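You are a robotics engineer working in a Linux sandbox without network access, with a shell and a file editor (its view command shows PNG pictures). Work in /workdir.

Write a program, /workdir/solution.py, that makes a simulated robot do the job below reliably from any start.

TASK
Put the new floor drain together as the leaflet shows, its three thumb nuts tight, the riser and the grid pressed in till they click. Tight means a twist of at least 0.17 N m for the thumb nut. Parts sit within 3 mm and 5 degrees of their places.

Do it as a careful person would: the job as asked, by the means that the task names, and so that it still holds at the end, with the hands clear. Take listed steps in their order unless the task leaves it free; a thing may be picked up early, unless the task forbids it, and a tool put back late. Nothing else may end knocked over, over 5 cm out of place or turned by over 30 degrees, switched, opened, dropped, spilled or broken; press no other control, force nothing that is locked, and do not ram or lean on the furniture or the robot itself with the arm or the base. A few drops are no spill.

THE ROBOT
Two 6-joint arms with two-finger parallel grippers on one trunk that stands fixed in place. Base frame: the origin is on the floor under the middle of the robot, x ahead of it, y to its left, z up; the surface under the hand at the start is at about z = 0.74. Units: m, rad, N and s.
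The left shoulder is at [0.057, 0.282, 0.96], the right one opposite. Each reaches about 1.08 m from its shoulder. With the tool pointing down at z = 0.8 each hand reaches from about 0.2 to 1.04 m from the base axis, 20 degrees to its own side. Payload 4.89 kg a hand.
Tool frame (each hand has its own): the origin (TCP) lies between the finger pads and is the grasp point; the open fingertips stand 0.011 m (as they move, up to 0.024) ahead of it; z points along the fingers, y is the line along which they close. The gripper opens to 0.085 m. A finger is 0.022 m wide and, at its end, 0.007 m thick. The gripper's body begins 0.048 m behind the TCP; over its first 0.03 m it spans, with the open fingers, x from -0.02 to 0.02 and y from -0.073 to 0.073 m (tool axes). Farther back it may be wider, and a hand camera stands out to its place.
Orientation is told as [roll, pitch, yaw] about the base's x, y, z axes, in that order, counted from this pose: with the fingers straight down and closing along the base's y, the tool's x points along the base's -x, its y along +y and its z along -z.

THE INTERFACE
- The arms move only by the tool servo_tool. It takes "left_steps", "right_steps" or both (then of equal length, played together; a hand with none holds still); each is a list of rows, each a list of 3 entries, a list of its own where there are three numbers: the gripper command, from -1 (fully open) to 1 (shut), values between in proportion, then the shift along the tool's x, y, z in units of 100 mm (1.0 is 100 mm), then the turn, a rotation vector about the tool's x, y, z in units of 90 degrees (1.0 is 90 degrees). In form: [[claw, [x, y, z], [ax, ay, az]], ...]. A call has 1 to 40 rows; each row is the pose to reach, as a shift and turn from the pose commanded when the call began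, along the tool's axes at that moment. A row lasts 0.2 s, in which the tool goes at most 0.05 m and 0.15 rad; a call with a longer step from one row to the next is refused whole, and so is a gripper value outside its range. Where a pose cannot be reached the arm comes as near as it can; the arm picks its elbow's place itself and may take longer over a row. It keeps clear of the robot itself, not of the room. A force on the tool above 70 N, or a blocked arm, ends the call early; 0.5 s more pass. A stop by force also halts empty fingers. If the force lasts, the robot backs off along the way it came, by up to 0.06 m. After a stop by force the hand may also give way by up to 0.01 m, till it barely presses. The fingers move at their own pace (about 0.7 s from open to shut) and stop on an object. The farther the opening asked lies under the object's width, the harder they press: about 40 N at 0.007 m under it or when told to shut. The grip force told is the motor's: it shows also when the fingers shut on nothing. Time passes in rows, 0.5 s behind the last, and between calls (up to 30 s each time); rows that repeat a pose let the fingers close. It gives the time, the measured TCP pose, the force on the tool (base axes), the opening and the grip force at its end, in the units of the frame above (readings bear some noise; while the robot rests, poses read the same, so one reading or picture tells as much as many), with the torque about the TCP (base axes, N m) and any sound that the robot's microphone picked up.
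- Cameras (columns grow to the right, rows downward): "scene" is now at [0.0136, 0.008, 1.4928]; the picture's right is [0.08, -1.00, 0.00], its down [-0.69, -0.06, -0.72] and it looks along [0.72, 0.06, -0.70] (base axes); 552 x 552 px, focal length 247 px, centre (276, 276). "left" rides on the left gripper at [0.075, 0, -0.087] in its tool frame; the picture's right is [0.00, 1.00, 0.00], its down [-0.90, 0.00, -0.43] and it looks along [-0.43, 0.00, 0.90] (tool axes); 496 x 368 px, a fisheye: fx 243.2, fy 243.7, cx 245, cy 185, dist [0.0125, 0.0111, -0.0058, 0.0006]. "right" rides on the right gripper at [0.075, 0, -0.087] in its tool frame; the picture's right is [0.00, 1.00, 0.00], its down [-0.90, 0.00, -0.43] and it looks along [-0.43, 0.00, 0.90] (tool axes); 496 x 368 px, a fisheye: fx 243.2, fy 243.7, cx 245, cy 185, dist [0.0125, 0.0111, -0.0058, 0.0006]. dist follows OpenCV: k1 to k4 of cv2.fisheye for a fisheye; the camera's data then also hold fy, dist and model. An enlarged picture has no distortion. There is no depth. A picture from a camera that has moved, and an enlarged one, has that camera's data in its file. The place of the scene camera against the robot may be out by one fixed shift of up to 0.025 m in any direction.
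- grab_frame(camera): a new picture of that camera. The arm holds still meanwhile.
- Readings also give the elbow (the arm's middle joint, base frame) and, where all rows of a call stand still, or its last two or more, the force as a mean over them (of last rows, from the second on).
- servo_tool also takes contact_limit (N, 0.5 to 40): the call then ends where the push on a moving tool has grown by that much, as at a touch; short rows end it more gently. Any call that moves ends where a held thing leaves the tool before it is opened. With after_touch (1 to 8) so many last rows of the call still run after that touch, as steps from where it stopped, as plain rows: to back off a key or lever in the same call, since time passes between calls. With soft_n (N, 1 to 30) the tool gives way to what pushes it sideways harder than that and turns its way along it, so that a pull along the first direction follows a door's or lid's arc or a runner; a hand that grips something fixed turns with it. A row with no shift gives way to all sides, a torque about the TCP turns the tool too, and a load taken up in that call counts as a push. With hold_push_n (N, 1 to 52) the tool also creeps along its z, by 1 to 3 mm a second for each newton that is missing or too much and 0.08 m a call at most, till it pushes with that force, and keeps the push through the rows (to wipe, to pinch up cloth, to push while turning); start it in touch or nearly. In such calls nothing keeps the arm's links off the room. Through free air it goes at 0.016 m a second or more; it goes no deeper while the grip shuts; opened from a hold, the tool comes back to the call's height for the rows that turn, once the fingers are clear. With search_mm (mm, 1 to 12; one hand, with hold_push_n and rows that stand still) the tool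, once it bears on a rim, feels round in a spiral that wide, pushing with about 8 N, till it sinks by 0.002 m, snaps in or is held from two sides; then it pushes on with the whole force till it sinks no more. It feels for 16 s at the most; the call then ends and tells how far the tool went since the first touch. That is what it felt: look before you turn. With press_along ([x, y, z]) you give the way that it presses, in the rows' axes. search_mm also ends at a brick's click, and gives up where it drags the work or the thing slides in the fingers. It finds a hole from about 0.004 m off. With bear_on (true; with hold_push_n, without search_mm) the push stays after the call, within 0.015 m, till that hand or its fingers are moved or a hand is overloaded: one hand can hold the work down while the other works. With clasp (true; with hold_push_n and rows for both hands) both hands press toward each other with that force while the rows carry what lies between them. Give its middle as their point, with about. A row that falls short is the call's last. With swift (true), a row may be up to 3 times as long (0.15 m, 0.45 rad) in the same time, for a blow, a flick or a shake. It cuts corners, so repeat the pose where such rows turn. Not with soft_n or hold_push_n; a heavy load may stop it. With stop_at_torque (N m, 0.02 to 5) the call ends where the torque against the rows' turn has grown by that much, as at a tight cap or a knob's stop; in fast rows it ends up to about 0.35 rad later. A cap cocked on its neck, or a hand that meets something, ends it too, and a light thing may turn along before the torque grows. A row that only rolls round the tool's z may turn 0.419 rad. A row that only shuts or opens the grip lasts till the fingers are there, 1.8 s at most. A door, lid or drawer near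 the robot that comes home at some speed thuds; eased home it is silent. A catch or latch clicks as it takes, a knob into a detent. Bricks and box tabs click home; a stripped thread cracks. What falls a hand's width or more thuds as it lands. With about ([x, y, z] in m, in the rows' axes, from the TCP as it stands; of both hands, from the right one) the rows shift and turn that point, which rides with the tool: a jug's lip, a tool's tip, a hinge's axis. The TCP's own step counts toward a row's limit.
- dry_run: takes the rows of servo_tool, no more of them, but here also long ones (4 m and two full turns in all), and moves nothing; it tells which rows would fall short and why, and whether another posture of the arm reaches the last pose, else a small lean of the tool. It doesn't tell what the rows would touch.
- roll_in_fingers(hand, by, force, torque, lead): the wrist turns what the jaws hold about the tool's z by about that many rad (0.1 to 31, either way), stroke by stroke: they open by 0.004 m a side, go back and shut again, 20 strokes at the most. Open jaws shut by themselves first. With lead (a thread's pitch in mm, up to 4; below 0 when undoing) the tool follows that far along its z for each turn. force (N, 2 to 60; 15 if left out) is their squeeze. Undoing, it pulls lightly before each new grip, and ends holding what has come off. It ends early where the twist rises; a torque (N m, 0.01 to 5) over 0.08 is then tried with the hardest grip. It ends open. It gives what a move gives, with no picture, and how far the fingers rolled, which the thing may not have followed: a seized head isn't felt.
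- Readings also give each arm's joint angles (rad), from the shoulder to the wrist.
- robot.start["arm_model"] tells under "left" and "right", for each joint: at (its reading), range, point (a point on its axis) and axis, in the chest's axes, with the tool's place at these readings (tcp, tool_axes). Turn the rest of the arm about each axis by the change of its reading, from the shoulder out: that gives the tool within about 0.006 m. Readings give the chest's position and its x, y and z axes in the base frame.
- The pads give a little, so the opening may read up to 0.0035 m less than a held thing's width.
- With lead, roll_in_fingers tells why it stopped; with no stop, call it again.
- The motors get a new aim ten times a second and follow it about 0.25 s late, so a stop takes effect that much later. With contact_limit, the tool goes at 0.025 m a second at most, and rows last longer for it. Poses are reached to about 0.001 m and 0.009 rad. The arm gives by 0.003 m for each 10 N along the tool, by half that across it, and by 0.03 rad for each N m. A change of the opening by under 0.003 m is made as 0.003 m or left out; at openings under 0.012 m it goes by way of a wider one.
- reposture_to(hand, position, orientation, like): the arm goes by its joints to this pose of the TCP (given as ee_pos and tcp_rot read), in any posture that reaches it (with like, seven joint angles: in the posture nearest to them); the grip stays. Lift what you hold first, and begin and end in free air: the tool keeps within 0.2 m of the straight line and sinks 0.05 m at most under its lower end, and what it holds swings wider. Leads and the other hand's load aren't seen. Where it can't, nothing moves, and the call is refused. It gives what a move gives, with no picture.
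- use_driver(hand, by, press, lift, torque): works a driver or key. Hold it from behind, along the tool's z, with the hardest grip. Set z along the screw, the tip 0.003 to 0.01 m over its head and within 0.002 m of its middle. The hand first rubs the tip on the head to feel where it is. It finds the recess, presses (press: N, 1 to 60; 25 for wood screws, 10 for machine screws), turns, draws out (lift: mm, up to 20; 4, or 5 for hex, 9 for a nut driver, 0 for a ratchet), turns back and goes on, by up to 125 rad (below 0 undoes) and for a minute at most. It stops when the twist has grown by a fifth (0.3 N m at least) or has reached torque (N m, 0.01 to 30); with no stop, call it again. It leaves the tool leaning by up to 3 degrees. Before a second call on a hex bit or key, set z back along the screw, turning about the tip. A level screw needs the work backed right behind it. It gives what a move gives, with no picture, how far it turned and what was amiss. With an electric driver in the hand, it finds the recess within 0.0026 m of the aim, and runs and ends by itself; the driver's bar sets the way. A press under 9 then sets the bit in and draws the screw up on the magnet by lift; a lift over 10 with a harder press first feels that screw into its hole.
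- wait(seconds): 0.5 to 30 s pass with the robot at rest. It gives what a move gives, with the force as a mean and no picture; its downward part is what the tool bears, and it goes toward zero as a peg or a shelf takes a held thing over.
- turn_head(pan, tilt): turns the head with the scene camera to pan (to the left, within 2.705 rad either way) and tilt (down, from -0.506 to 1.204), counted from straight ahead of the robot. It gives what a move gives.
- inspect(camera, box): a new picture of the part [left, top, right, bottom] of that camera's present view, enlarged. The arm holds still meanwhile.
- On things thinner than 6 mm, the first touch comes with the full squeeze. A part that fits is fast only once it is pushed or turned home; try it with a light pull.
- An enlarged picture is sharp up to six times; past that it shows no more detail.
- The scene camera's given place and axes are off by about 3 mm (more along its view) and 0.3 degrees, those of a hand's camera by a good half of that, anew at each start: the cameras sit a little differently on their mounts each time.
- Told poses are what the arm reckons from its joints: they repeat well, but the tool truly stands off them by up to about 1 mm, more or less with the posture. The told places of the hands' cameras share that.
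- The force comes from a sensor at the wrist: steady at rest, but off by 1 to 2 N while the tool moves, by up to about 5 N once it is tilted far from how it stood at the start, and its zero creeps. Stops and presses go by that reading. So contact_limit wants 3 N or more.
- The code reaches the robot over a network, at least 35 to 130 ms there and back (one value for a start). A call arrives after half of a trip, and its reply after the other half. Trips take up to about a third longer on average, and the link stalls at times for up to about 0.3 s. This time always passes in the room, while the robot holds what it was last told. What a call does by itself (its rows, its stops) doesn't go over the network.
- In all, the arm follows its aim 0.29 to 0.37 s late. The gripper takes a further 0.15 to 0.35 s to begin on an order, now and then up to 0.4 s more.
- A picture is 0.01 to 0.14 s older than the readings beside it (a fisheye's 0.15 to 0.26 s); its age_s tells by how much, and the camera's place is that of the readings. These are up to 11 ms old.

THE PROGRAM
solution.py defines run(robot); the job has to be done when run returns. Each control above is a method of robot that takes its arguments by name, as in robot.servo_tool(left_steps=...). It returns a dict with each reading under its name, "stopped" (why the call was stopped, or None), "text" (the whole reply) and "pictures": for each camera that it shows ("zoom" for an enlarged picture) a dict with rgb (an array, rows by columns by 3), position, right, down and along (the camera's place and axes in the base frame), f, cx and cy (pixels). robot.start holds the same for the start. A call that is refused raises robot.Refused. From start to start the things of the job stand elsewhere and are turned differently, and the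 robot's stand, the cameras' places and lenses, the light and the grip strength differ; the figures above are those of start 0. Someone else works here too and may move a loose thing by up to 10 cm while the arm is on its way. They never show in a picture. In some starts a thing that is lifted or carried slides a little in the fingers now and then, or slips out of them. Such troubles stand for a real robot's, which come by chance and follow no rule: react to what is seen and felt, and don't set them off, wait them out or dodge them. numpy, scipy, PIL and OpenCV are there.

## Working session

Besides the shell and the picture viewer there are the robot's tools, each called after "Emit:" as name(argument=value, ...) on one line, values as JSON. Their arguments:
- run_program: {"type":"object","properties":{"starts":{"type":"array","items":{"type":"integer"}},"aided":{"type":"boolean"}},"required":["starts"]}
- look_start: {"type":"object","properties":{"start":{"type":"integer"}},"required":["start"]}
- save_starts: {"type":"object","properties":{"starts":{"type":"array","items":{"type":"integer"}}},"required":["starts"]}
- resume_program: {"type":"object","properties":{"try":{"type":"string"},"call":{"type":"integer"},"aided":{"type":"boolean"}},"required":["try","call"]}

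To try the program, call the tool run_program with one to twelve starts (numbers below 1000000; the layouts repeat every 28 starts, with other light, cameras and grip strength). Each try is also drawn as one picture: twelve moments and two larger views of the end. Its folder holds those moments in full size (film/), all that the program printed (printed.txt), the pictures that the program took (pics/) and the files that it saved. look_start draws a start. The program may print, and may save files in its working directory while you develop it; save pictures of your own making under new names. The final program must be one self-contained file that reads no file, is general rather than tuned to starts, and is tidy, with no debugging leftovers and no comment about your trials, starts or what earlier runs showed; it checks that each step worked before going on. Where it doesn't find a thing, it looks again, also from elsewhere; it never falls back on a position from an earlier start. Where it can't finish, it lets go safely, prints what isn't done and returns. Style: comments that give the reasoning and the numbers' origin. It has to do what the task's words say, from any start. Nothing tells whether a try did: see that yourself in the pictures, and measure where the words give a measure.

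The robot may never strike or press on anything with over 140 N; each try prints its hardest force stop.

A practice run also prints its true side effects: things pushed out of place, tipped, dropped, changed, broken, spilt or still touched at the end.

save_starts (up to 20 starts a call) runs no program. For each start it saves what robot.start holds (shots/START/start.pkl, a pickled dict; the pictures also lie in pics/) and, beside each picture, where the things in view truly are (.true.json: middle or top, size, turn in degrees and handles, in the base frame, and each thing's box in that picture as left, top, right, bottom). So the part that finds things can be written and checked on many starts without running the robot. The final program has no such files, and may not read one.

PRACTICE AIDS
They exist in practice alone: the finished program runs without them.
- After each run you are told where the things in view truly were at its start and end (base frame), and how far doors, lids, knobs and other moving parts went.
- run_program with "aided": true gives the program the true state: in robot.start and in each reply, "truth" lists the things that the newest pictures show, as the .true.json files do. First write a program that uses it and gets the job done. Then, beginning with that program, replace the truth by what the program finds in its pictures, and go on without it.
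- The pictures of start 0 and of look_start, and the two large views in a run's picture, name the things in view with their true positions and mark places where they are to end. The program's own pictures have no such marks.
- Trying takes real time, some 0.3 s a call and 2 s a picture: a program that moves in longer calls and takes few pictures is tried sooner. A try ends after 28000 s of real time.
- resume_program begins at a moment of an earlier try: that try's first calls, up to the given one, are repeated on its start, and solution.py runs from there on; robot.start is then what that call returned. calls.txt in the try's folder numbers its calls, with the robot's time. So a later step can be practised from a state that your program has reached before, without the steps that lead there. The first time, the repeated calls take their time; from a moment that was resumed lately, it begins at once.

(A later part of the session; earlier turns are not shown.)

```bash
cd /workdir; sed -n 1,400p src/p5*.py
```

```text
# ---------------------------------------------------------------- The job

class Job:
    def __init__(self, robot):
        self.link = Link(robot)
        self.arms = [Arm(self.link, 'left', 1), Arm(self.link, 'right', -1)]
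        self.leader = self.arms[0]  # the arm that went over the table last
        self.pot = None
        self.leaflet = None
        self.loose = []
        self.rests = []
        self.room = None            # the outline round all that lay on the table: surely table
        self.surveys = 0
        self.drags = 0
        self.calibrated = False
        self.wary = False           # whether something may lie otherwise than is known
        self.fitted = []
        self.lifts = [None] * 3     # for each stud, how far its nut stands above the seat
        self.tight = []
        self.clicked = []
        self.first_sight = None     # where the held nut was seen, in the tool's frame, as it was gripped

    # ---- What stands where

    def seat(self, part, stud=0):
        return self.pot * Pose(part.seat * UP + (STUD_CIRCLE * heading(STUDS[stud]) if part is NUT else 0))

    def studs(self):
        """The studs, and the nuts that are on them, with their poses."""
        seats = [self.seat(NUT, stud) for stud in range(3)]
        return ([(STUD, seat + -NUT.seat * UP) for seat in seats]
                + [(NUT, seat + lift * UP) for seat, lift in zip(seats, self.lifts) if lift is not None])

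    def drain(self):
        """The parts of the drain so far, with their poses."""
        return [*((part, self.seat(part)) for part in (POT, *self.fitted) if part is not NUT),
                (OUTLET, self.pot * OUTLET_PLACE), *self.studs()]

    def lying(self, but=None):
        """The loose parts that no hand holds, with their poses."""
        return [(thing.part, thing.pose) for thing in self.loose if thing not in (but, *(arm.load for arm in self.arms))]

    def rods(self):
        """The leaflet as level rods, 3 cm apart, just behind its front."""
        if self.leaflet is None:
            return []
        return [(ROD, self.leaflet * Pose(point + [0.005, 0, 0], turn(np.array([np.pi / 2, 0, 0]))))
                for point in leaflet_face(0, np.arange(0.02, 0.3, 0.03))]

    def posts(self):
        """All that stands on the table, the leaflet aside."""
        return posts_of([*(self.drain() if self.pot else []), *self.lying(), *self.rests])

    def skyline(self):
        """A height that clears the posts, and after a mishap even a clamp ring that stands on its edge."""
        return np.max(self.posts()[:, 2], initial=TABLE + (0.15 if self.wary else 0.095))

    @property
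    def landmark(self):
        """The part that shows best where the drain stands."""
        return RING if RING in self.fitted else POT

    # ---- Moving about

    def other(self, arm):
        return self.arms[arm is self.arms[0]]

    def nearest_arm(self, place):
        return min(self.arms, key=lambda arm: apart(arm.base, place))

    def above(self, arm, tool, extra=0.0):
        """The pose, raised till hand and load are 1 cm over the skyline."""
        return arm.within_reach(tool + max(self.skyline() + 0.01 + extra - arm.undersides(tool)[:, 2].min(), 0) * UP)

    def travel(self, arm, goal, opening=None, settle=0):
        """Up, then over to the goal or to above it."""
        raised = self.above(arm, arm.tool)
        if raised.p[2] > arm.tool.p[2] + 0.004:
            arm.move(raised)
        if opening is not None:
            arm.aim_fingers(opening)
        arm.move(self.above(arm, goal), settle=settle)

    def carry(self, arm, goal, settle=0):
        """Takes the load to the goal or to above it, low and round things, so that it can't fall far."""
        posts, steps = self.posts(), np.arange(33)
        tools = [tool + (TABLE + 0.02 - arm.undersides(tool)[:, 2].min()) * UP
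                 for tool in arm.between(arm.tool, goal, steps / 32)]
        discs = np.array([arm.undersides(tool) for tool in tools])
        way = goal.p - arm.tool.p
        sideways = heading(np.arctan2(way[1], way[0]) + np.pi / 2)

        def plan(corner, detour):
            """The way that bends aside at one step: its cost, its poses and the rise that each stretch needs."""
            shifts = np.interp(steps, (0, corner, 32), (0, detour, 0))[:, None] * sideways
            path = discs + np.pad(shifts, ((0, 0), (0, 1)))[:, None]
            rises = headroom(path, posts)
            rises[-1] = max(rises[-1], goal.p[2] - tools[-1].p[2])
            lengths = apart(path[1:, -1], path[:-1, -1])
            # It isn't worth coming down for less than 5 cm of the way.
            rises = grey_closing(np.maximum(rises[1:], rises[:-1]), 1 + 2 * int(min(0.025 / (lengths.mean() + 1e-6), 31)))
            # A nut that fell into the pot could not be got out again.
            risk = 1 + 25 * rises + 30 * (apart(path[1:, -1], self.pot.p) < 0.055) * (arm.load.part is NUT)
            bend = tools[corner] + shifts[corner]
            astray = detour and (not self.in_room(path[corner, -1]) or arm.stretch(bend) > STRETCH)
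            return np.inf if astray else lengths @ risk + 0.1 * abs(detour), shifts, rises, corner * bool(detour)

        _, shifts, rises, corner = min((plan(corner, 0.03 * detour) for corner in (8, 16, 24) for detour in range(-7, 8)),
                                       key=lambda route: route[0])
        for _, stretch in groupby(steps[:-1], lambda step: (rises[step] > 0.008, step < corner)):
            stretch = list(stretch)
            for step in (stretch[0], stretch[-1] + 1):
                tool = arm.within_reach(tools[step] + shifts[step] + rises[stretch].max() * UP)
                if step == 32 or np.linalg.norm(tool.p - arm.tool.p) > 0.003:
                    arm.move(tool, settle=settle * (step == 32))

    def in_room(self, place):
        return cv2.pointPolygonTest(self.room, (float(place[0]), float(place[1])), False) > 0

    def home(self, arm):
        """Where an arm waits, out of the other's way."""
        return Pose([0.55, 0.42 * arm.side, 1.0], hand_axes(0))

    def park(self, arm):
        if np.linalg.norm(arm.tool.p - self.home(arm).p) > 0.02:
            self.travel(arm, self.home(arm), OPEN)

    def engage(self, arm):
        """Gives this arm the table."""
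        self.park(self.other(arm))
        self.leader = arm
        return arm

    def hover(self, arm, place, twist=0.0):
        """Takes the empty hand to where its camera looks down on the place from about 25 cm."""
        tool = arm.upright(np.array([*place[:2], TABLE + 0.17]), twist)
        tool, rods = self.above(arm, tool + 0.02 * tool.x, 0.04), tubes_of(self.rods())
        while clearance(arm.balls(tool, OPEN), rods) < 0.015:
            tool += -0.01 * self.leaflet.x
        self.travel(arm, tool, OPEN, settle=1)

    # ---- Looking

    def spot(self, views, part, middle, reach):
        """The places where the part stands upright in whole views, the best fit first."""
        fits = [fit([view], part, place, ON_TABLE, 0.01) for view in views for place in view.find(part, middle, reach)]
        found = []
        for pose, quality in sorted(fits, key=lambda result: -result[1]):
            behind, aside, _ = self.leaflet.inward(pose.p) if self.leaflet else (0, 0, 0)
            printed = behind > 0 and abs(aside) < 0.3  # the leaflet has pictures of all the parts
            if quality > GOOD_FIT and not printed and all(apart(pose.p, other.p) > 0.02 for other in found):
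                found.append(pose)
        return found

    def survey(self):
        """Finds the drain, and the parts whose places aren't known, from high above; each time from elsewhere."""
        aside = (0.2, 0.14, 0.3)[self.surveys % 3]
        self.surveys += 1
        views = []
        for arm in self.arms:
            self.travel(arm, Pose([0.76, aside * arm.side, 1.18], hand_axes(0)), OPEN, settle=1)
        for arm in self.arms:  # the second picture looks farther ahead, to the leaflet
            views.append(arm.look())
            arm.move(Pose([0.78, aside * arm.side, 1.18], hand_axes(0, np.array([0, -0.22, 0]))), settle=1)
            views.append(arm.look())
        self.leaflet = self.leaflet or find_leaflet(views)
        middle = np.array([0.8, 0, TABLE])
        for pose in self.spot(views, self.landmark, middle + self.landmark.seat * UP, 0.6)[:1]:
            if self.pot is None or apart(pose.p, self.pot.p) > 0.006:
                self.pot = Pose([*pose.p[:2], TABLE], self.pot.R if self.pot else np.eye(3))
        if self.pot is None:
            raise Mishap('the pot is not to be seen')
        block = Part('drain', ((0, 0.05, 0, 0.05), (0, 0.078, 0.05, 0.092 if NUT in self.fitted else 0.06)))
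        for view in views:
            view.screens = [(block, self.pot)]
        for part in dict.fromkeys(ORDER):
            if self.missing(part):
                known = [pose for other, pose in self.lying() if other is part]
                poses = self.spot(views, part, middle + REST.height * UP * (part in (SEAL, RING)), 0.6)
                poses = [pose for pose in poses if all(apart(pose.p, other.p) > 0.02 for other in known)]
                self.loose += [Thing(part, pose, self.room is None) for pose in poses[:self.missing(part)]]
        if self.room is None:
            self.rests = [(REST, Pose([*pose.p[:2], TABLE])) for part, pose in self.lying() if part in (SEAL, RING)]
            self.room = cv2.convexHull(np.float32([thing.pose.p[:2] for thing in self.loose] + [self.pot.p[:2]]))
        for part in ORDER[len(self.fitted):][:1]:  # the part that is due may have fallen, and lie any way up
            if self.missing(part):
                for view in views:
                    view.screens = [*self.drain(), *self.lying(), *self.rods()]
                self.loose += [Thing(part, pose, False) for pose in search(views, part, middle, 0.5)[:1]]

    def missing(self, part):
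        return ORDER.count(part) - self.fitted.count(part) - sum(thing.part is part for thing in self.loose)

    def locate(self, thing):
        """Measures a thing that may lie any way up, from three sides."""
        part, middle = thing.part, thing.part.middle(thing.pose)
        arm, views = self.engage(self.nearest_arm(middle)), []
        for twist in (1.7, -1.7, 0):
            self.hover(arm, middle, twist * arm.side)
            views.append(arm.look(part, Pose(middle - part.height / 2 * UP), [*self.drain(), *self.lying(thing)], 0.045))
        pose, quality = discern(views, part, thing.pose)
        if quality < GOOD_FIT:
            self.loose.remove(thing)
            raise Mishap(f'the {part.name} is not where it was last seen')
        thing.pose, thing.sure = pose, True

    def sight(self, arm, part, pose, spread, screens):
        """Measures a part that is expected at the pose, or was shifted from there.

        Returns its pose and the enlarged view, or twice None.
        """
        for _ in range(2):
            view = arm.look(part, pose, screens)
            found, quality = fit([view], part, pose, spread, 0.006)
            if quality > GOOD_FIT and apart(found.p, pose.p) < 0.014:
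                return found, view
            others = [other for kind, other in screens if kind is part]
            places = [place for place in self.spot([arm.look(screens=screens)], part, pose.p, 0.14)
                      if all(apart(place.p, other.p) > 0.02 for other in others)]
            if not places:
                break
            pose = Pose(min(places[:1 + 2 * (part is NUT)], key=lambda place: apart(place.p, pose.p)).p, pose.R)
        return None, None

    def sight_drain(self, arm):
        """Measures the drain's place and turn from where the hand is; returns the view."""
        mark = self.landmark
        screens = [(part, pose) for part, pose in self.drain() if part in (RISER, NUT)] + self.lying()
        pose, view = self.sight(arm, mark, self.seat(mark), LEVEL, screens)
        if pose is None:
            raise Mishap('the pot is not where it was')
        view.screens = [screen for screen in view.screens if screen[0] is not NUT or screen not in screens]
        bare = [(stud, 0.074, 0.003, 0.016 if mark is POT else 0.005) for stud, lift in zip(STUDS, self.lifts) if lift is None]
        nuts = [(stud, NUT.seat + lift + NUT.height, NUT.radius, 0) for stud, lift in zip(STUDS, self.lifts) if lift is not None]
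        pot = pose + -mark.seat * UP
        turned, strength = view.align_pins(pot, bare + nuts)
        if bare and nuts:  # the nuts show from afar, but a bare stud tells the turn more finely
            turned = view.align_pins(turned, bare, 0.06)[0]
        moved = apart(pot.p, self.pot.p)
        self.pot = Pose(pot.p, turn((turned if strength > 0.6 else pot).yaw * UP))
        if strength <= 0.6 and arm.load and moved > 0.003:
            raise Mishap('the pot has moved and its studs are hidden')
        return view

    def over_drain(self, arm, twist=0.0):
        """Takes the empty hand over the drain and measures it; returns the view."""
        self.hover(arm, self.pot.p, twist)
        return self.sight_drain(arm)

    def find_outlet(self, views):
        """The studs give the pot's turn but for a third of the circle; the outlet settles which."""
        self.pot = max((self.pot.spun(angle) for angle in around(3)),
                       key=lambda pot: sum(view.outlet_strength(pot) for view in views))

    def calibrate(self):
        """Finds how far each camera sits off its told place: that error turns with the hand, the pot doesn't."""
        views = []
        for arm in self.arms:
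            self.engage(arm)
            turns, places = [], []
            for twist in (1.8, 0, -1.8):
                views.append(self.over_drain(arm, twist * arm.side))
                turns.append(arm.tool.R)
                places.append(fit(views[-1:], POT, self.pot, ANY_HEIGHT, 0.002)[0].p - TABLE * UP)
            system = np.vstack([np.hstack([-R, np.eye(3)[:, :2]]) for R in turns])
            solution = np.linalg.lstsq(system, np.concatenate(places), rcond=None)[0]
            if np.abs(system @ solution - np.concatenate(places)).max() > 0.0015:
                raise Mishap('the pot moved while it was measured')
            arm.offset = arm.offset + solution[:3]
            self.pot = Pose([*solution[3:], TABLE], self.pot.R)
        self.find_outlet(views)
        self.calibrated = True

    # ---- Picking up and putting down

    def plan_grip(self, thing, takers, obstacles):
        """The arm, the grip and the tool's pose for taking the thing.

        Best is a hold with which one of the takers can fit it at once; next, one in which it can be
        stood upright on the table to be taken again.
        """
        part, tubes = thing.part, tubes_of(obstacles)
        own, rests = tubes_of([(part, thing.pose)]), [tubes_of([rest]) for rest in self.rests]

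        def cost(option):
            arm, grip, tool, lean = option
            opening = min(grip.width + 0.016, OPEN)
            total = burden(arm, tool, opening, tubes, 2.6 * (part is NUT))  # a nut needs the wrist wound back
            if total == np.inf:
                return total
            balls = arm.balls(tool, opening)
            swept = np.vstack([balls - [*(back * tool.z), 0] for back in (0, 0.015, 0.03)])
            if clearance(swept, own) < 0.0005 or clearance(swept, tubes) < 0 or arm.stretch(tool + -0.03 * tool.z) > STRETCH:
                return np.inf
            direct = arm in takers and grip is part.grips[0] and lean <= part.lean
            stands = np.min(thing.pose.inward(balls[16:-3, :3])[:, 2] - balls[16:-3, 3]) > 0.002 and lean < MOST_SLANT
            return (total + 2 * apart(arm.base, tool.p) + 4 * lean ** 2 + 5 * (not direct) + 4 * (not stands)
                    + 6 * sum(clearance(balls, rest) < 0.003 for rest in rests))

        best = best_of([(arm, grip, *way) for grip in part.grips for way in ways_to_hold(part, thing.pose, grip)
                        for arm in self.arms], cost)
        if best is None:
            thing.sure = False
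            raise Mishap(f'there is no way to take hold of the {part.name}')
        return best[:3]

    def pick(self, thing, takers):
        """Takes the thing and returns the arm that holds it."""
        part = thing.part
        for _ in range(4):
            others = [*self.drain(), *self.lying(thing)]
            arm, grip, tool = self.plan_grip(thing, takers, others + self.rods())
            self.travel(self.engage(arm), tool + -0.03 * tool.z, OPEN, settle=1)
            expected = thing.pose
            pose, view = self.sight(arm, part, expected, ANY_HEIGHT if part in (SEAL, RING) else LEVEL, others)
            if pose is None:
                thing.sure = False
                raise Mishap(f'the {part.name} is not where it was')
            thing.pose = view.align_holes(pose) if part is RING else view.align_bars(pose) if part is GRID else pose
            if apart(expected.p, pose.p) < 0.012:
                self.grasp(arm, thing, grip, tool + (pose.p - expected.p))
                return arm
        raise Mishap(f'the {part.name} does not stay put')

    def grasp(self, arm, thing, grip, tool):
        """Goes in along the fingers and shuts them on the thing."""
        thing.sure = False
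        arm.aim_fingers(grip.width + 0.016)
        arm.move(arm.within_reach(tool + -0.03 * tool.z))
        arm.move(tool, touch=5)
        if np.linalg.norm(arm.tool.p - tool.p) > 0.002:
            raise Mishap(f'the fingers met something on their way to the {thing.part.name}')
        arm.set_fingers(0)
        if not -0.004 < arm.opening - grip.width < 0.005:
            raise Mishap(f'the fingers missed the {thing.part.name}')
        # The fingers centre the thing along y; along x and z it stays where it was.
        arm.load, arm.grip, arm.hold = thing, grip, tool.inverse() * thing.pose + arm.tool.inward(tool.p) * [1, 0, 1]
        thing.pose, thing.sure = arm.tool * arm.hold, True
        if thing.part is NUT:
            self.first_sight = self.sight_load(arm, ON_TABLE)[0]

    def sight_load(self, arm, spread):
        """The load's pose in the tool's frame as the camera sees it, and the quality of that fit."""
        part, pose = arm.load.part, arm.load.pose
        view = arm.look(part, pose)
        pose, quality = fit([view], part, pose, spread, 0.005)
        return arm.tool.inverse() * (view.align_holes(pose) if part is RING else pose), quality

    def check_hold(self, arm):
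        """Measures how the load sits in the fingers; returns whether it can be fitted like that."""
        part = arm.load.part
        if part is NUT:
            # The fingers hide much of a nut, which biases its fit; the change since the grip is free of that.
            hold, quality = self.sight_load(arm, ON_TABLE)
            print('slide', (hold.p - self.first_sight.p) * 1e3, round(quality, 2))
            return np.linalg.norm(hold.p - self.first_sight.p) < 0.0012
        hold, quality = self.sight_load(arm, IN_HAND)
        if quality > 0.4:
            arm.hold, arm.load.pose = hold, arm.tool * hold
        return quality > 0.4

    def set_down(self, arm, takers):
        """Puts the load on a free spot that one of the takers reaches, as upright as the hand can hold it."""
        thing, posts = arm.load, self.posts()
        part, tubes = thing.part, tubes_of([*self.drain(), *self.lying(), *self.rods(), *self.rests])
        spots = []
        for x, y in product(np.arange(0.5, 1.0, 0.02), np.arange(-0.5, 0.5, 0.02)):
            place = np.array([x, y, TABLE])
            gap = np.min(apart(posts, place) - posts[:, 3]) - part.radius
            # An upright hand reaches 0.918 m from its base; 0.87 leaves room for a grip on the far side.
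            if gap > 0.015 and self.in_room(place) and min(apart(taker.base, place) for taker in takers) < 0.87:
                spots.append((apart(place, thing.pose.p) - 6 * min(gap, 0.06), place))
        spots = [place for _, place in sorted(spots, key=lambda spot: spot[0])[:120:3]]
        lean = arm.hold.inverse().lean
        for share, place in product((0, 0.15, 0.3, 0.45, 0.6, 0.75, 1), spots):
            pose = Pose((0, 0, 0), turn(-share * lean))
            pose += -np.array([*part.middle(pose)[:2], bounds(part, pose)[4]])
            tool = best_of([Pose(place, turn(angle * UP)) * pose * arm.hold.inverse() for angle in around(24)],
                           lambda tool: burden(arm, tool, arm.grip.width + 0.01, tubes))
            if tool:
                self.carry(arm, tool)
                arm.move(tool + -0.004 * UP, touch=4)
                arm.release()
                thing.sure = share == 0 and arm.hold.slant < 0.3
                if share == 0:
                    thing.pose = Pose(place)
                arm.move(arm.within_reach(arm.tool + -0.03 * arm.tool.z))
                return
        raise Mishap(f'there is no free spot for the {part.name}')

    def draw_drain_near(self):
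        """Slides the drain, no farther than needed, to where both hands reach its middle and one each stud."""
        studs = np.array([self.seat(NUT, stud).p for stud in range(3)])

        def shortfall(shift):
            return (sum(max(apart(arm.base, self.pot.p + shift) - 0.895, 0) for arm in self.arms)
                    + sum(max(min(apart(arm.base, stud) for arm in self.arms) - 0.895, 0) for stud in studs + shift))
```

```bash
cd /workdir; sed -n 401,760p src/p5*.py
```

```text
        def cost(shift):
            path = body + np.linspace(0.1, 1, 10)[:, None, None] * [*shift, 0]
            gap = np.min(apart(path[..., None, :], posts) - path[..., 3:] - posts[:, 3], initial=1.0)
            return np.inf if gap < 0.006 else np.linalg.norm(shift) + 8 * shortfall(shift) + 2 * max(0.025 - gap, 0)

        if shortfall(0) < 0.008 or self.drags == 4:
            return
        posts, body = posts_of(self.lying() + self.rests), posts_of([(POT, self.pot), (OUTLET, self.pot * OUTLET_PLACE)])
        shift = best_of([np.array([x, y, 0]) for x, y in product(np.arange(-0.15, 0.151, 0.005), repeat=2)], cost)
        if shift is None or shortfall(shift) > shortfall(0) - 0.005:
            return
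        self.drags += 1
        self.over_drain(self.engage(self.nearest_arm(self.pot.p)))
        handle = Thing(*((RISER, self.seat(RISER)) if RISER in self.fitted else (POT, self.pot)))
        passed = [(part, pose + -share * shift) for part, pose in self.lying() + self.rods() for share in (0, 0.5, 1)]
        arm, grip, tool = self.plan_grip(handle, self.arms, passed + self.studs())
        self.travel(self.engage(arm), tool + -0.03 * tool.z)
        self.grasp(arm, handle, grip, tool)
        arm.move(tool + shift + 0.001 * UP, pace=0.008)
        self.pot += shift
        arm.release()
        self.over_drain(arm)

    # ---- Fitting the parts

    def can_fit(self, arm, part, stud=0):
        """Whether the hand, upright, reaches the part's seat."""
        return any(arm.stretch(tool + 0.03 * UP) < STRETCH
                   for tool, _ in ways_to_hold(part, self.seat(part, stud), part.grips[0], [0]))

    def plan_fit(self, arm, stud):
        """The tool's pose that puts the load on its seat; None if it can't be fitted as it is held."""
        part = arm.load.part
        if arm.grip is not part.grips[0] or arm.hold.slant > part.lean + 0.06:
            return None
        tools = [self.seat(part, stud).spun(angle) * arm.hold.inverse() for angle in around(part.turns)]
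        if part is NUT:
            return best_of(tools, lambda tool: abs(arm.twist(tool) - 2.6))
        tubes = tubes_of([*self.studs(), *self.lying(), *self.rods()])
        return best_of(tools, lambda tool: burden(arm, tool, arm.grip.width + 0.009, tubes))

    def vantage(self, arm, tool):
        """A pose of the hand near the given one from which the drain's rim and studs show past the load."""
        rim = self.pot.outward(0.082 * heading(around(36)) + 0.06 * UP)
        tops = self.pot.outward(STUD_CIRCLE * heading(STUDS) + STUD.height * UP)
        studs = np.vstack([tops + 0.006 * way for way in (*heading(around(4)), -2 * UP)])
        rods, screens = tubes_of(self.rods()), [(part, pose) for part, pose in self.drain() if part is RISER]

        def cost(option):
            load = (option * arm.hold).p
            if clearance(arm.balls(option, OPEN), rods) < 0.005 or (arm.load.part is NUT and apart(load, self.pot.p) < 0.06):
                return np.inf
            camera = arm.camera(option, screens)
            return (np.linalg.norm(option.p - tool.p) + 0.2 * apart(load, arm.load.pose.p)
                    - 0.5 * min(camera.shows(rim).mean(), 0.9) - 0.3 * camera.shows(studs).mean())

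        shifts = np.arange(-0.15, 0.16, 0.03)
        return best_of([arm.within_reach(tool + shift) for shift in product(shifts, shifts, (0, 0.05))], cost) or tool

    def line_up(self, arm, stud):
        """Measures load and drain from one place near the seat, so that the camera's errors cancel.

        Returns the tool's pose for fitting, or None if the load has to be taken anew.
        """
        tool = self.plan_fit(arm, stud)
        if tool:
            self.carry(arm, self.vantage(arm, self.above(arm, tool)), settle=1)
            if self.check_hold(arm):
                self.sight_drain(arm)
                return self.plan_fit(arm, stud)
        return None

    def lower(self, arm, tool):
        """Lowers the load by touch; returns whether it came to rest on its seat."""
        part = arm.load.part
        self.travel(arm, tool)
        arm.move(tool + (part.entry + 0.006) * UP, settle=3)
        idle = arm.read('wrist_force')[2]
        arm.move(tool + -0.004 * UP, touch=4)
        print('gap', round((arm.tool.p[2] - tool.p[2]) * 1e3, 1))
        return arm.tool.p[2] - tool.p[2] < part.slack and (part is not NUT or self.catch_thread(arm, idle))

    def bring(self, thing, stud=0):
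        """Takes the thing to its seat; returns the arm, which still holds it."""
        part, arm = thing.part, None
        for _ in range(6):
            takers = [arm for arm in self.arms if self.can_fit(arm, part, stud)]
            if not takers:
                raise Mishap(f'the seat of the {part.name} is out of reach')
            if not thing.sure:
                self.locate(thing)
            arm = arm or self.pick(thing, takers)
            tool = arm in takers and self.line_up(arm, stud)
            if tool and self.lower(arm, tool):
                return arm
            if not tool or part is NUT:  # other parts are lined up once more as they are held
                self.set_down(arm, takers)
                arm = None
        raise Mishap(f'the {part.name} does not go onto its seat')

    def is_seated(self, thing):
        """Whether a part that was just measured sits on its seat."""
        part = thing.part
        if apart(thing.pose.p, self.pot.p) > 0.025 or abs(thing.pose.p[2] - TABLE - part.seat) > 0.003 or thing.pose.tilt > 0.07:
            return False
        if part is RING:  # it hides the pot, but can lie level at that height only with the studs through it
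            return True
        self.over_drain(self.engage(self.leader))
        return apart(thing.pose.p, self.pot.p) < 0.003

    def fit_part(self, part):
        """Puts cup, seal, ring, riser or sieve in place, unless it is seen to be there."""
        thing = self.find_loose(part)[0]
        for _ in range(4):
            if self.is_seated(thing):
                self.loose.remove(thing)
                self.fitted.append(part)
                return
            self.bring(thing).release()
            thing.pose, thing.sure = self.seat(part), False
            self.locate(thing)
        raise Mishap(f'the {part.name} does not stay on its seat')

    def press(self, arm, part):
        """Pushes down till the part clicks, which takes up to 30 N."""
        for force in (22, 32, 42):
            if self.link.clicks <= len(self.clicked):
                arm.push_down(force)
        if self.link.clicks <= len(self.clicked):
            raise Mishap(f'the {part.name} does not click in')
        self.clicked.append(part)
        self.link.clicks = len(self.clicked)

    def press_riser(self):
        """The open fingers stand just on the riser's rim, one on each side, so the push is straight."""
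        arm = self.engage(self.nearest_arm(self.pot.p))
        self.over_drain(arm)
        tool = arm.upright(self.seat(RISER).p + (RISER.height + fingertip(OPEN)) * UP)
        arm.move(tool + 0.012 * UP)
        arm.move(tool + -0.002 * UP, touch=5)
        self.press(arm, RISER)
        print('riser pressed', round((arm.tool.p[2] - tool.p[2]) * 1e3, 1))

    def fit_grid(self):
        arm = self.engage(self.nearest_arm(self.pot.p))
        self.find_outlet([self.over_drain(arm, twist * arm.side) for twist in (-1.8, 0, 1.8)])
        thing = self.find_loose(GRID)[0]
        arm = self.bring(thing)
        self.press(arm, GRID)
        self.loose.remove(thing)
        self.fitted.append(GRID)
        arm.release()

    def find_loose(self, part):
        things = [thing for thing in self.loose if thing.part is part]
        if not things:
            raise Mishap(f'no loose {part.name} is to be seen')
        return things

    # ---- The thumb nuts

    def catch_thread(self, arm, idle):
        """Turns the nut by one stroke; returns whether a light pull then shows that it holds."""
        arm.roll(arm.twist(arm.tool) + TWIST, 0.018, stop_at_torque=0.06)
        level = arm.tool
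        arm.move(level + 0.004 * UP, settle=3)
        print('pull', round(idle - arm.read('wrist_force')[2], 1))
        caught = idle - arm.read('wrist_force')[2] > 1.2  # tipping the pot takes over 2 N
        if caught:
            arm.move(level)
        return caught

    def stroke(self, arm, opening, torque):
        """Winds the open hand back and turns the nut on; returns whether the torque ended that."""
        arm.roll(arm.twist(arm.tool) - TWIST, 0.034)
        return bool(arm.roll(2 * TWIST, opening, stop_at_torque=torque)['stopped'])

    def start_nut(self):
        """Sets a nut on a free stud and gives it two strokes, which leave it 4 mm above its seat."""
        def effort(thing, stud):
            seat = self.seat(NUT, stud).p
            beyond = min(max(apart(arm.base, thing.pose.p), 0.89) + max(apart(arm.base, seat), 0.89) for arm in self.arms)
            return apart(thing.pose.p, seat) + 10 * beyond

        free = [stud for stud in range(3) if self.lifts[stud] is None]
        thing, stud = min(product(self.find_loose(NUT), free), key=lambda pair: effort(*pair))
        arm = self.bring(thing, stud)
        arm.load = None
        self.loose.remove(thing)
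        self.fitted.append(NUT)
        self.lifts[stud] = 0.004
        self.stroke(arm, 0.019, 0.06)
        arm.set_fingers(0.034)

    def plan_steady(self, helper, worker, tool):
        """A pose in which the helper's fingertips bear on the ring, clear of the worker's turning hand."""
        swept = np.vstack([worker.balls(pose, 0.034) for pose in (tool.spun(angle) for angle in around(16))]
                          + [worker.balls(pose, OPEN)
                             for pose in worker.between(self.home(worker), tool + 0.04 * UP, np.linspace(0, 1, 12))])
        tubes = tubes_of([*self.studs(), *self.lying(), *self.rods()])

        def cost(option):
            balls = helper.balls(option, 0.02)
            gap = np.min(np.linalg.norm(balls[:, None, :3] - swept[:, :3], axis=2) - balls[:, 3:] - swept[:, 3])
            return burden(helper, option, 0.02, tubes) + 0.05 / min(gap, 0.05) if gap > 0.005 else np.inf

        options = []
        for angle, swing, lean in product(around(24), np.linspace(-0.9, 0.9, 7), (0.6, 0.75)):
            # Pressed near its inner edge, over the pot's wall, the drain doesn't tip.
            contact = self.pot.outward(0.056 * heading(angle) + (RING.seat + RING.height) * UP)
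            outward = self.pot.yaw + angle + swing
            axes = hand_axes(outward + np.pi, lean * heading(outward + np.pi / 2))
            options.append(Pose(contact - axes @ [0.011, 0, 0.024], axes))
        return best_of(options, cost)

    def tighten(self, stud):
        """One hand holds the light pot down, which would else spin, while the other tightens the nut."""
        def on_nut(arm, nut):
            return arm.upright(nut.p + (0.006 + fingertip(NUT.grips[0].width)) * UP)

        def nut():
            return self.seat(NUT, stud) + self.lifts[stud] * UP

        planned = self.pot
        for worker in sorted(self.arms, key=lambda arm: arm.side * (self.pot.p[1] - nut().p[1])):
            helper = self.other(worker)
            steady = self.can_fit(worker, NUT, stud) and self.plan_steady(helper, worker, on_nut(worker, nut()))
            if steady:
                break
        else:
            raise Mishap('the pot cannot be steadied')
        expected = nut()
        self.over_drain(self.engage(helper))
        if apart(nut().p, expected.p) > 0.008:
            return  # the pot stands otherwise than the plan had it, so the step is planned anew
        steady = self.pot * planned.inverse() * steady
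        self.travel(helper, steady, 0.02)
        helper.move(steady + 0.008 * UP)
        helper.move(steady + -0.004 * UP, touch=4)
        if abs(helper.tool.p[2] - steady.p[2]) > 0.005:
            raise Mishap('the fingers did not come to bear on the ring')
        helper.push_down(12, bear_on=True)
        self.leader = worker
        self.travel(worker, on_nut(worker, nut()) + 0.04 * UP, 0.05, settle=1)
        pose, quality = fit([worker.look(NUT, nut())], NUT, nut(), LEVEL, 0.005)
        if quality < GOOD_FIT:
            raise Mishap('the nut is not to be seen on its stud')
        worker.aim_fingers(0.036)
        worker.move(on_nut(worker, pose), touch=5)
        self.lifts[stud] = 0.002
        torque = self.turn_tight(worker)
        worker.set_fingers(0.036)
        if torque < 0.22:
            raise Mishap('a nut does not come tight')
        self.lifts[stud] = 0.0
        self.tight.append(stud)
        worker.move(on_nut(worker, pose) + 0.04 * UP)
        for arm in (worker, helper):
            self.park(arm)

    def turn_tight(self, arm):
        """Runs the nut down and tightens it; returns the torque at the end.

        The aim is 0.28 N m: well over the 0.17 asked for, and under the 0.36 at which the fingers slip.
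        """
        for _ in range(8):
            arm.roll(arm.twist(arm.tool) - TWIST, 0.034)
            zero = arm.read('wrist_torque')[2]
            if arm.roll(2 * TWIST, 0, stop_at_torque=0.13)['stopped']:
                break
        if arm.twist(arm.tool) < -0.5:
            arm.roll(-3, 0.034)
        angle = 0.4
        for _ in range(8):  # the torque grows by about 0.12 N m a radian as the seal is squeezed
            arm.roll(min(angle, arm.twist(arm.tool) + TWIST), 0)
            torque = arm.read('wrist_torque')[2] - zero
            if torque > 0.25:
                break
            angle = np.clip((0.28 - torque) / 0.12, 0.15, 0.6)
        print('torque', round(torque, 2))
        return torque

    # ---- The whole

    def to_do(self):
        """The steps that remain, in their order: what each is called, and how it is done."""
        steps = [(f'fit the {part.name}', lambda part=part: self.fit_part(part))
                 for part in (CUP, SEAL, RING) if part not in self.fitted]
        steps += [('start a thumb nut', self.start_nut)] * self.lifts.count(None)
        steps += [('tighten a thumb nut', lambda stud=stud: self.tighten(stud)) for stud in range(3) if stud not in self.tight]
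        steps += [('fit the riser', lambda: self.fit_part(RISER))] * (RISER not in self.fitted)
        steps += [('press the riser in', self.press_riser)] * (RISER not in self.clicked)
        steps += [('fit the sieve', lambda: self.fit_part(SIEVE))] * (SIEVE not in self.fitted)
        return steps + [('press the grid in', self.fit_grid)] * (GRID not in self.fitted)

    def work(self):
        """Does what remains of the job."""
        self.survey()
        if not self.calibrated:
            self.calibrate()
        for _ in range(30):
            if self.to_do():
                for thing in list(self.loose):
                    if not thing.sure:
                        self.locate(thing)
                self.wary = False
                self.draw_drain_near()
                self.to_do()[0][1]()
        for arm in self.arms:
            self.park(arm)

    def free_hands(self):
        """Puts down what is held and parks both arms, the one that came last first."""
        for arm in (self.leader, self.other(self.leader)):
            if arm.load in self.loose:
                self.set_down(arm, self.arms)
            elif arm.read('finger_force') > 5:
                arm.load = None
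                arm.set_fingers(min(arm.opening + 0.009, OPEN))
            self.park(arm)

    def run(self):
        setbacks = []  # how many steps remained at each mishap
        while setbacks.count(len(self.to_do())) < 7:
            try:
                if setbacks:
                    self.free_hands()
                self.work()
                break
            except Mishap as mishap:
                print(f'Looking afresh: {mishap}.')
                setbacks.append(len(self.to_do()))
                self.wary = True
        if self.to_do():
            self.give_up()
        else:
            print('The drain is put together.')

    def give_up(self):
        try:
            self.free_hands()
        except Mishap:
            for arm in self.arms:
                if arm.load:  # onto whatever is beneath it, gently
                    arm.move(arm.tool + -0.2 * UP, touch=4)
                    arm.release()
        print('Not done: ' + ', '.join(name for name, _ in self.to_do()) + '.')


def run(robot):
    Job(robot).run()
```

```bash
cd /workdir; cat dev/debug.py; cat dev/ed.py; ls dev
```

```text
# ---------------- development only ----------------
import pickle as _pk, sys as _sys, traceback as _tb, json as _js, time as _tm
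np.set_printoptions(precision=1, suppress=True, linewidth=220)
_log = open('log.txt', 'w'); _L = [None]; _n = [0]
_print = print
def _say(*a):
    _print(*a, file=_log, flush=True)
def print(*a):
    t = _L[0].readings['time_s'] if _L[0] else 0
    _say('##', t, *a)
    if str(a[0]).startswith(('Not','The')): _print(t, *a)
_call = Link.__call__
def _who(depth=2):
    who = _sys._getframe(depth); names = []
    while who and len(names) < 3:
        if who.f_code.co_name not in ('play', 'run', '_w', '<lambda>', '<module>', 'move', 'look', '<listcomp>'): names.append(who.f_code.co_name)
        who = who.f_back
    return '<'.join(names)
def _logged(self, control, **kw):
    _L[0] = self; _n[0] += 1
    r = _call(self, control, **kw)
    if control == 'servo_tool':
        h = 'left' if 'left_steps' in kw else 'right'
        o = {k: v for k, v in kw.items() if 'steps' not in k and k != 'press_along'}
        _say(f"{_n[0]} t={r['time_s']} {h[0]} {_who()} p={r[h+'_ee_pos']} r={np.round(r[h+'_tcp_rot'],2).tolist()} F={r[h+'_wrist_force']} Mz={r[h+'_wrist_torque'][2]} w={r[h+'_width']} g={r[h+'_finger_force']}", o or '', 'STOP ' + r['stopped'][:150] if r['stopped'] else '', 'HEARD ' + str(r['heard']) if r.get('heard') else '')
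    else:
        _say(f"{_n[0]} {control} {kw.get('camera')} {_who()}")
    return r
Link.__call__ = _logged
def _truth(part, pose, far=40):
    best = ''
    for t in (_L[0].readings.get('truth') or []):
        if part.name.split()[-1] == t['name'].split()[-1]:
            c = np.array(t['centre'])
            if part.name == 'pot': c = c - 0.011 * heading(np.radians(t['yaw'] + 90))
            e = (part.middle(pose) - c) * 1e3 + (8 * UP if part.name == 'pot' else 0)
            if np.linalg.norm(e) < far: far = np.linalg.norm(e); best = f"err {e} tilt {t['tilt']} yaw {t['yaw']}"
    return best
def _draw(view, part, pose, text):
    im = np.clip(255 * (view.lens['rgb'] / 255.) ** 0.7, 0, 255).astype(np.uint8)
    P = outline(part, pose, view.eye)[0]
    if len(P):
        for u, v, s in zip(*view.pixels(P), view.shows(P)):
            if abs(u) < 2000 and abs(v) < 2000: cv2.circle(im, (int(u), int(v)), 1, (255, 0, 0) if s else (0, 0, 255), -1)
    cv2.putText(im, text, (4, 20), 0, 0.7, (255, 255, 0), 2)
    return im[..., ::-1]
_fit = fit
def fit(views, part, pose, spread, search=0.008):
    out, q = _fit(views, part, pose, spread, search)
    if len(views) == 1 and views[0].lens.get('model') != 'fisheye':
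        _say(f"   fit {part.name} q={q:.2f} p={np.round(out.p,4).tolist()} moved(tool)={(out.p-pose.p)@views[0].tool.R*1e3} tilt={np.degrees(out.tilt):.1f} {_truth(part, out)}")
        cv2.imwrite(f'fit_{_n[0]:03d}.jpg', _draw(views[0], part, out, f"{_n[0]} {part.name} {q:.2f}"))
    return out, q
def _pack(views):
    return [dict(lens={**v.lens, 'rgb': cv2.imencode('.png', v.lens['rgb'])[1]}, eye=v.eye, tool=(v.tool.p, v.tool.R), opening=v.opening, white=v.white,
                 screens=[(a.name, b.p, b.R) for a, b in v.screens]) for v in views]
_vinit = View.__init__
def _keepwhite(self, picture, white, *a): _vinit(self, picture, white, *a); self.white = white
View.__init__ = _keepwhite
_discern = discern
def discern(views, part, pose, *a):
    t0 = _tm.process_time(); out, q = _discern(views, part, pose, *a)
    print(f"discern {_n[0]} {part.name} q={q:.2f} mid={np.round(part.middle(out),4).tolist()} tilt={np.degrees(out.tilt):.1f} {_truth(part, out, 900)} cpu={_tm.process_time()-t0:.1f}")
    _pk.dump(dict(views=_pack(views), part=part.name, pose=(pose.p, pose.R), truth=_L[0].readings.get('truth')), open(f'loc_{_n[0]:03d}.pkl', 'wb'))
    cv2.imwrite(f'loc_{_n[0]:03d}.jpg', np.hstack([cv2.resize(_draw(v, part, out, f"{_n[0]} {part.name} {q:.2f}"), (400, 400)) for v in views]))
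    return out, q
_search = search
def search(views, part, middle, reach):
    out = _search(views, part, middle, reach)
    if reach > 0.3:
        print(f"search {_n[0]} {part.name}", out and (np.round(part.middle(out[0]), 3).tolist(), _truth(part, out[0], 900)))
        _pk.dump(dict(views=_pack(views), part=part.name, truth=_L[0].readings.get('truth')), open(f'srch_{_n[0]:03d}.pkl', 'wb'))
    return out
_pins = View.align_pins
def _logpins(self, pose, *a):
    out, k = _pins(self, pose, *a); _say(f"   pins yaw={np.degrees(out.yaw):.1f} turned={np.degrees(wrap(out.yaw-pose.yaw)):.1f} k={k:.2f}"); return out, k
View.align_pins = _logpins
def _trace(name):
    f = getattr(Job, name)
    def _w(self, *a, **k):
        if name in ('fit_part', 'start_nut', 'tighten', 'free_hands', 'press_riser', 'fit_grid'): _save(self)
        if name == 'survey' and _skip: return _skip.pop()
        if name != 'plan_grip': print('>>', _n[0], name, *[getattr(x, 'name', getattr(getattr(x, 'part', None), 'name', x)) for x in a if not isinstance(x, (list, Pose))])
        r = f(self, *a, **k)
        if name == 'survey': _say('pot', self.pot and np.round(self.pot.p, 3).tolist(), [(t.part.name, np.round(t.pose.p, 3).tolist()) for t in self.loose], self.leaflet and np.round(self.leaflet.p, 2).tolist())
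        if name == 'calibrate': print('offsets', [a.offset * 1e3 for a in self.arms], np.degrees(self.pot.yaw))
        if name == 'plan_grip': _say('   plan', r[0].name, a[0].part.grips.index(r[1]), f"slant {r[2].slant:.2f} lean {(r[2].inverse() * a[0].pose).slant:.2f} twist {r[0].twist(r[2]):.2f}")
        return r
    setattr(Job, name, _w)
for _name in 'survey calibrate fit_part start_nut tighten set_down pick free_hands press_riser fit_grid plan_grip'.split(): _trace(_name)
_skip = []
_PARTS = {p.name: p for p in (POT, REST, *ORDER)}
def _enc(o):
    if isinstance(o, Pose): return {'P': [o.p.tolist(), o.R.tolist()]}
    if isinstance(o, Part): return {'part': o.name}
    if isinstance(o, Thing): return {'T': [o.part, o.pose, o.sure]}
    if isinstance(o, np.ndarray): return {'A': o.tolist(), 'd': str(o.dtype)}
    if isinstance(o, np.generic): return o.item()
def _dec(d):
    if 'P' in d: return Pose(d['P'][0], np.array(d['P'][1]))
    if 'part' in d: return _PARTS[d['part']]
    if 'T' in d: return Thing(*d['T'])
    if 'A' in d: return np.array(d['A'], d['d'])
    return d
def _save(job):
    if any(a.load for a in job.arms): return
    st = {k: v for k, v in vars(job).items() if k not in ('link', 'arms', 'leader')}
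    st['arms'] = [{k: getattr(a, k) for k in ('claw', 'offset', 'white')} for a in job.arms]
    st['n'] = _n[0]; st['leader'] = job.arms.index(job.leader); st['clicks'] = job.link.clicks
    _js.dump(st, open(f'state_{_n[0]:03d}.json', 'w'), default=_enc)
_init = Job.__init__
def _resumed(self, robot):
    if _STATE:
        robot.start['pictures'] = {h: robot.grab_frame(camera=h)['pictures'][h] for h in ('left', 'right')}
        robot.start.update({k: v for k, v in robot.wait(seconds=0.5).items() if k != 'pictures'})
    _init(self, robot)
    _rng[0] = np.random.default_rng(int(abs(robot.start['left_ee_pos'][0]) * 1e6) + _CFG.get('seed', 0))
    if _STATE:
        st = _js.loads(_STATE, object_hook=_dec)
        for a, d in zip(self.arms, st.pop('arms')): vars(a).update(d)
        _n[0] = st.pop('n') + 3; self.link.clicks = st.pop('clicks')
        st['leader'] = self.arms[st.get('leader', 0)]; vars(self).update(st)
        if self.wary: self.free_hands()
        else: _skip.append(None)
Job.__init__ = _resumed
# rehearsed drops: the fingers open once per part, low over the table or near the drain
_rng = [None]; _dropped = []
_carry = Job.carry
def _dropcarry(self, arm, goal, settle=0):
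    part = arm.load.part; rng = _rng[0]
    if settle and part.name in _CFG.get('drop', '') and _dropped.count(part) < (3 if part is NUT else _CFG.get('times', 1)) and (_CFG.get('again') or _dropped[-1:] != [arm.load]):
        _dropped.extend([part, arm.load])
        if rng.random() < _CFG.get('low', 0.3):
            arm.move(arm.tool + 0.02 * UP); where = 'low'
        else:
            _carry(self, arm, goal, settle)
            seat = self.plan_fit(arm, self._stud); share = rng.uniform(-0.6, 1)
            top = self.above(arm, seat); way = top.p - arm.tool.p; way[2] = 0
            if np.linalg.norm(way) < 0.02: way = 0.04 * unit((top * arm.hold).p * [1, 1, 0] - self.pot.p * [1, 1, 0] + 1e-6) * -1
            arm.move(arm.within_reach(top + (share - 1) * way)); where = f'near {apart(arm.load.pose.p, self.pot.p):.3f}'
        print('REHEARSED DROP', part.name, where)
        arm.set_fingers(arm.grip.width + 0.005); arm.move(self.above(arm, arm.tool + 0.03 * UP)); arm.load and None
        arm.set_fingers(0)
    return _carry(self, arm, goal, settle)
Job.carry = _dropcarry
_lineup = Job.line_up
def _lu(self, arm, stud): self._stud = stud; return _lineup(self, arm, stud)
Job.line_up = _lu
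_todo = Job.to_do
def _until(self):
    steps = _todo(self)
    if _CFG.get('until') and not any(_CFG['until'] in name for name, _ in steps): return []
    return steps
Job.to_do = _until
_run = run
def run(robot):
    try: _run(robot)
    except Exception:
        _say(_tb.format_exc()); _print(_tb.format_exc()[-200:])
P1,P2,P3,P4,P5=['/workdir/src/'+f for f in ('p1_head.py','p2_vision.py','p3_arm.py','p4_table.py','p5_job.py')]
DBG='/workdir/dev/debug.py'
def sub(f,a,b,n=1):
    s=open(f).read(); assert s.count(a)>=1,(f,a); open(f,'w').write(s.replace(a,b) if n==0 else s.replace(a,b,n))
def cut(f,a,b,new):
    s=open(f).read(); i=s.index(a); j=s.index(b,i); open(f,'w').write(s[:i]+new+s[j:])
c1.py
col.py
debug.py
debug_old.py
e1.py
e2.py
e3.py
e4.py
e5.py
e6.py
e7.py
ed.py
lib0.py
mask.py
meas.py
mont.py
n1.py
p1.py
plan.py
v1.py
v2.py
v3.py
v4.py
v5.py
v6.py
v7.py
v8.py
vb.py
```

```bash
cd /workdir; for s in 0 5; do echo == $s; X=">>" ./sm 023_start$s | head -50; done; ls runs/023_start0 | head -30
```

```text
== 0

53.5 offsets [array([-0.8, -0.5, -0.5]), array([0.1, 0.3, -0.4])] -78.19999999999888 plan left 0 slant 0.00 lean 0.00 twist 0.05
74.4 REHEARSED DROP cup near 0.061
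78.5 LA: the cup slipped out of the fingers.
111.9 discern 55 cup q=0.81 mid=[0.8568, 0.1278, 0.7638] tilt=175.9 err [-2.2 -1.2 1.8] tilt 0 cpu=3.0
111.9 LA: there is no way to take hold of the cup.
145.2 discern 72 cup q=0.69 mid=[0.8577, 0.1282, 0.7627] tilt=178.6 err [-1.3 -0.8 0.7] tilt 0 cpu=2.6
145.2 LA: there is no way to take hold of the cup.
179.1 discern 89 cup q=0.75 mid=[0.8576, 0.1282, 0.7638] tilt=178.9 err [-1.4 -0.8 1.8] tilt 0 cpu=0.2 plan left 1 slant 0.95 lean 2.20 twist 1.19
222.2 discern 110 cup q=0.92 mid=[0.8501, 0.2475, 0.7674] tilt=90.1 err [-0.9 -0.5 0.4] tilt 90 cpu=3.2 plan left 1 slant 0.68 lean 0.90 twist -0.56
258.7 discern 128 cup q=0.92 mid=[0.8591, 0.2595, 0.7621] tilt=0.0 err [-0.9 -0.5 0.1] tilt 0 cpu=0.2 plan left 0 slant 0.00 lean 0.00 twist 0.03
279.7 gap -0.3
296.4 discern 151 cup q=0.70 mid=[0.7635, 0.0851, 0.7666] tilt=4.4 err [0.5 -0.9 0.6] tilt 0 cpu=3.0
296.4 LA: there is no way to take hold of the cup.
331.9 discern 169 cup q=0.67 mid=[0.7634, 0.0851, 0.7664] tilt=4.3 err [0.4 -0.9 0.4] tilt 0 cpu=2.9
331.9 LA: there is no way to take hold of the cup.
365.1 discern 186 cup q=0.66 mid=[0.7636, 0.0852, 0.7661] tilt=4.3 err [0.6 -0.8 0.1] tilt 0 cpu=3.1
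365.1 LA: there is no way to take hold of the cup.
399.4 discern 203 cup q=0.70 mid=[0.7637, 0.0851, 0.7661] tilt=4.6 err [0.7 -0.9 0.1] tilt 0 cpu=2.9
399.4 LA: there is no way to take hold of the cup.
405.8 Not done: fit the cup, fit the seal, fit the ring, start a nut, start a thumb nut, start a thumb nut, tighten a thumb nut, tighten a thumb nut, 
== 5

52.5 offsets [array([1.8, 0.5, 0.6]), array([1.1, 1.1, -1.1])] -9.400000000001507 plan left 0 slant 0.00 lean 0.00 twist -0.13
72.9 REHEARSED DROP cup near 0.027
77.6 LA: the cup slipped out of the fingers.
111.1 discern 55 cup q=0.63 mid=[0.8433, 0.0221, 0.7758] tilt=94.1 err [-0.7 2.1 3.8] tilt 90 cpu=3.1
111.1 LA: there is no way to take hold of the cup.
145.5 discern 72 cup q=0.61 mid=[0.8435, 0.0215, 0.7736] tilt=92.8 err [-0.5 1.5 1.6] tilt 90 cpu=2.9
145.5 LA: there is no way to take hold of the cup.
178.8 discern 89 cup q=0.62 mid=[0.8439, 0.0216, 0.774] tilt=88.1 err [-0.1 1.6 2. ] tilt 90 cpu=3.1
178.8 LA: there is no way to take hold of the cup.
213.1 discern 106 cup q=0.72 mid=[0.844, 0.0216, 0.7744] tilt=87.9 err [-0. 1.6 2.4] tilt 90 cpu=3.1
213.1 LA: there is no way to take hold of the cup.
246.2 discern 123 cup q=0.69 mid=[0.8439, 0.0217, 0.774] tilt=87.8 err [-0.1 1.7 2. ] tilt 90 cpu=3.1
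246.2 LA: there is no way to take hold of the cup.
280.0 discern 140 cup q=0.66 mid=[0.8439, 0.0217, 0.7744] tilt=87.7 err [-0.1 1.7 2.4] tilt 90 cpu=3.0
280.0 LA: there is no way to take hold of the cup.
286.5 Not done: fit the cup, fit the seal, fit the ring, start a nut, start a thumb nut, start a thumb nut, tighten a thumb nut, tighten a thumb nut, 
calls.txt
film
film.png
fit_011.jpg
fit_013.jpg
fit_015.jpg
fit_018.jpg
fit_020.jpg
fit_022.jpg
fit_025.jpg
fit_091.jpg
fit_112.jpg
fit_130.jpg
fit_138.jpg
fit_139.jpg
loc_055.jpg
loc_055.pkl
loc_072.jpg
loc_072.pkl
loc_089.jpg
loc_089.pkl
loc_110.jpg
loc_110.pkl
loc_128.jpg
loc_128.pkl
loc_151.jpg
loc_151.pkl
loc_169.jpg
loc_169.pkl
loc_186.jpg
```

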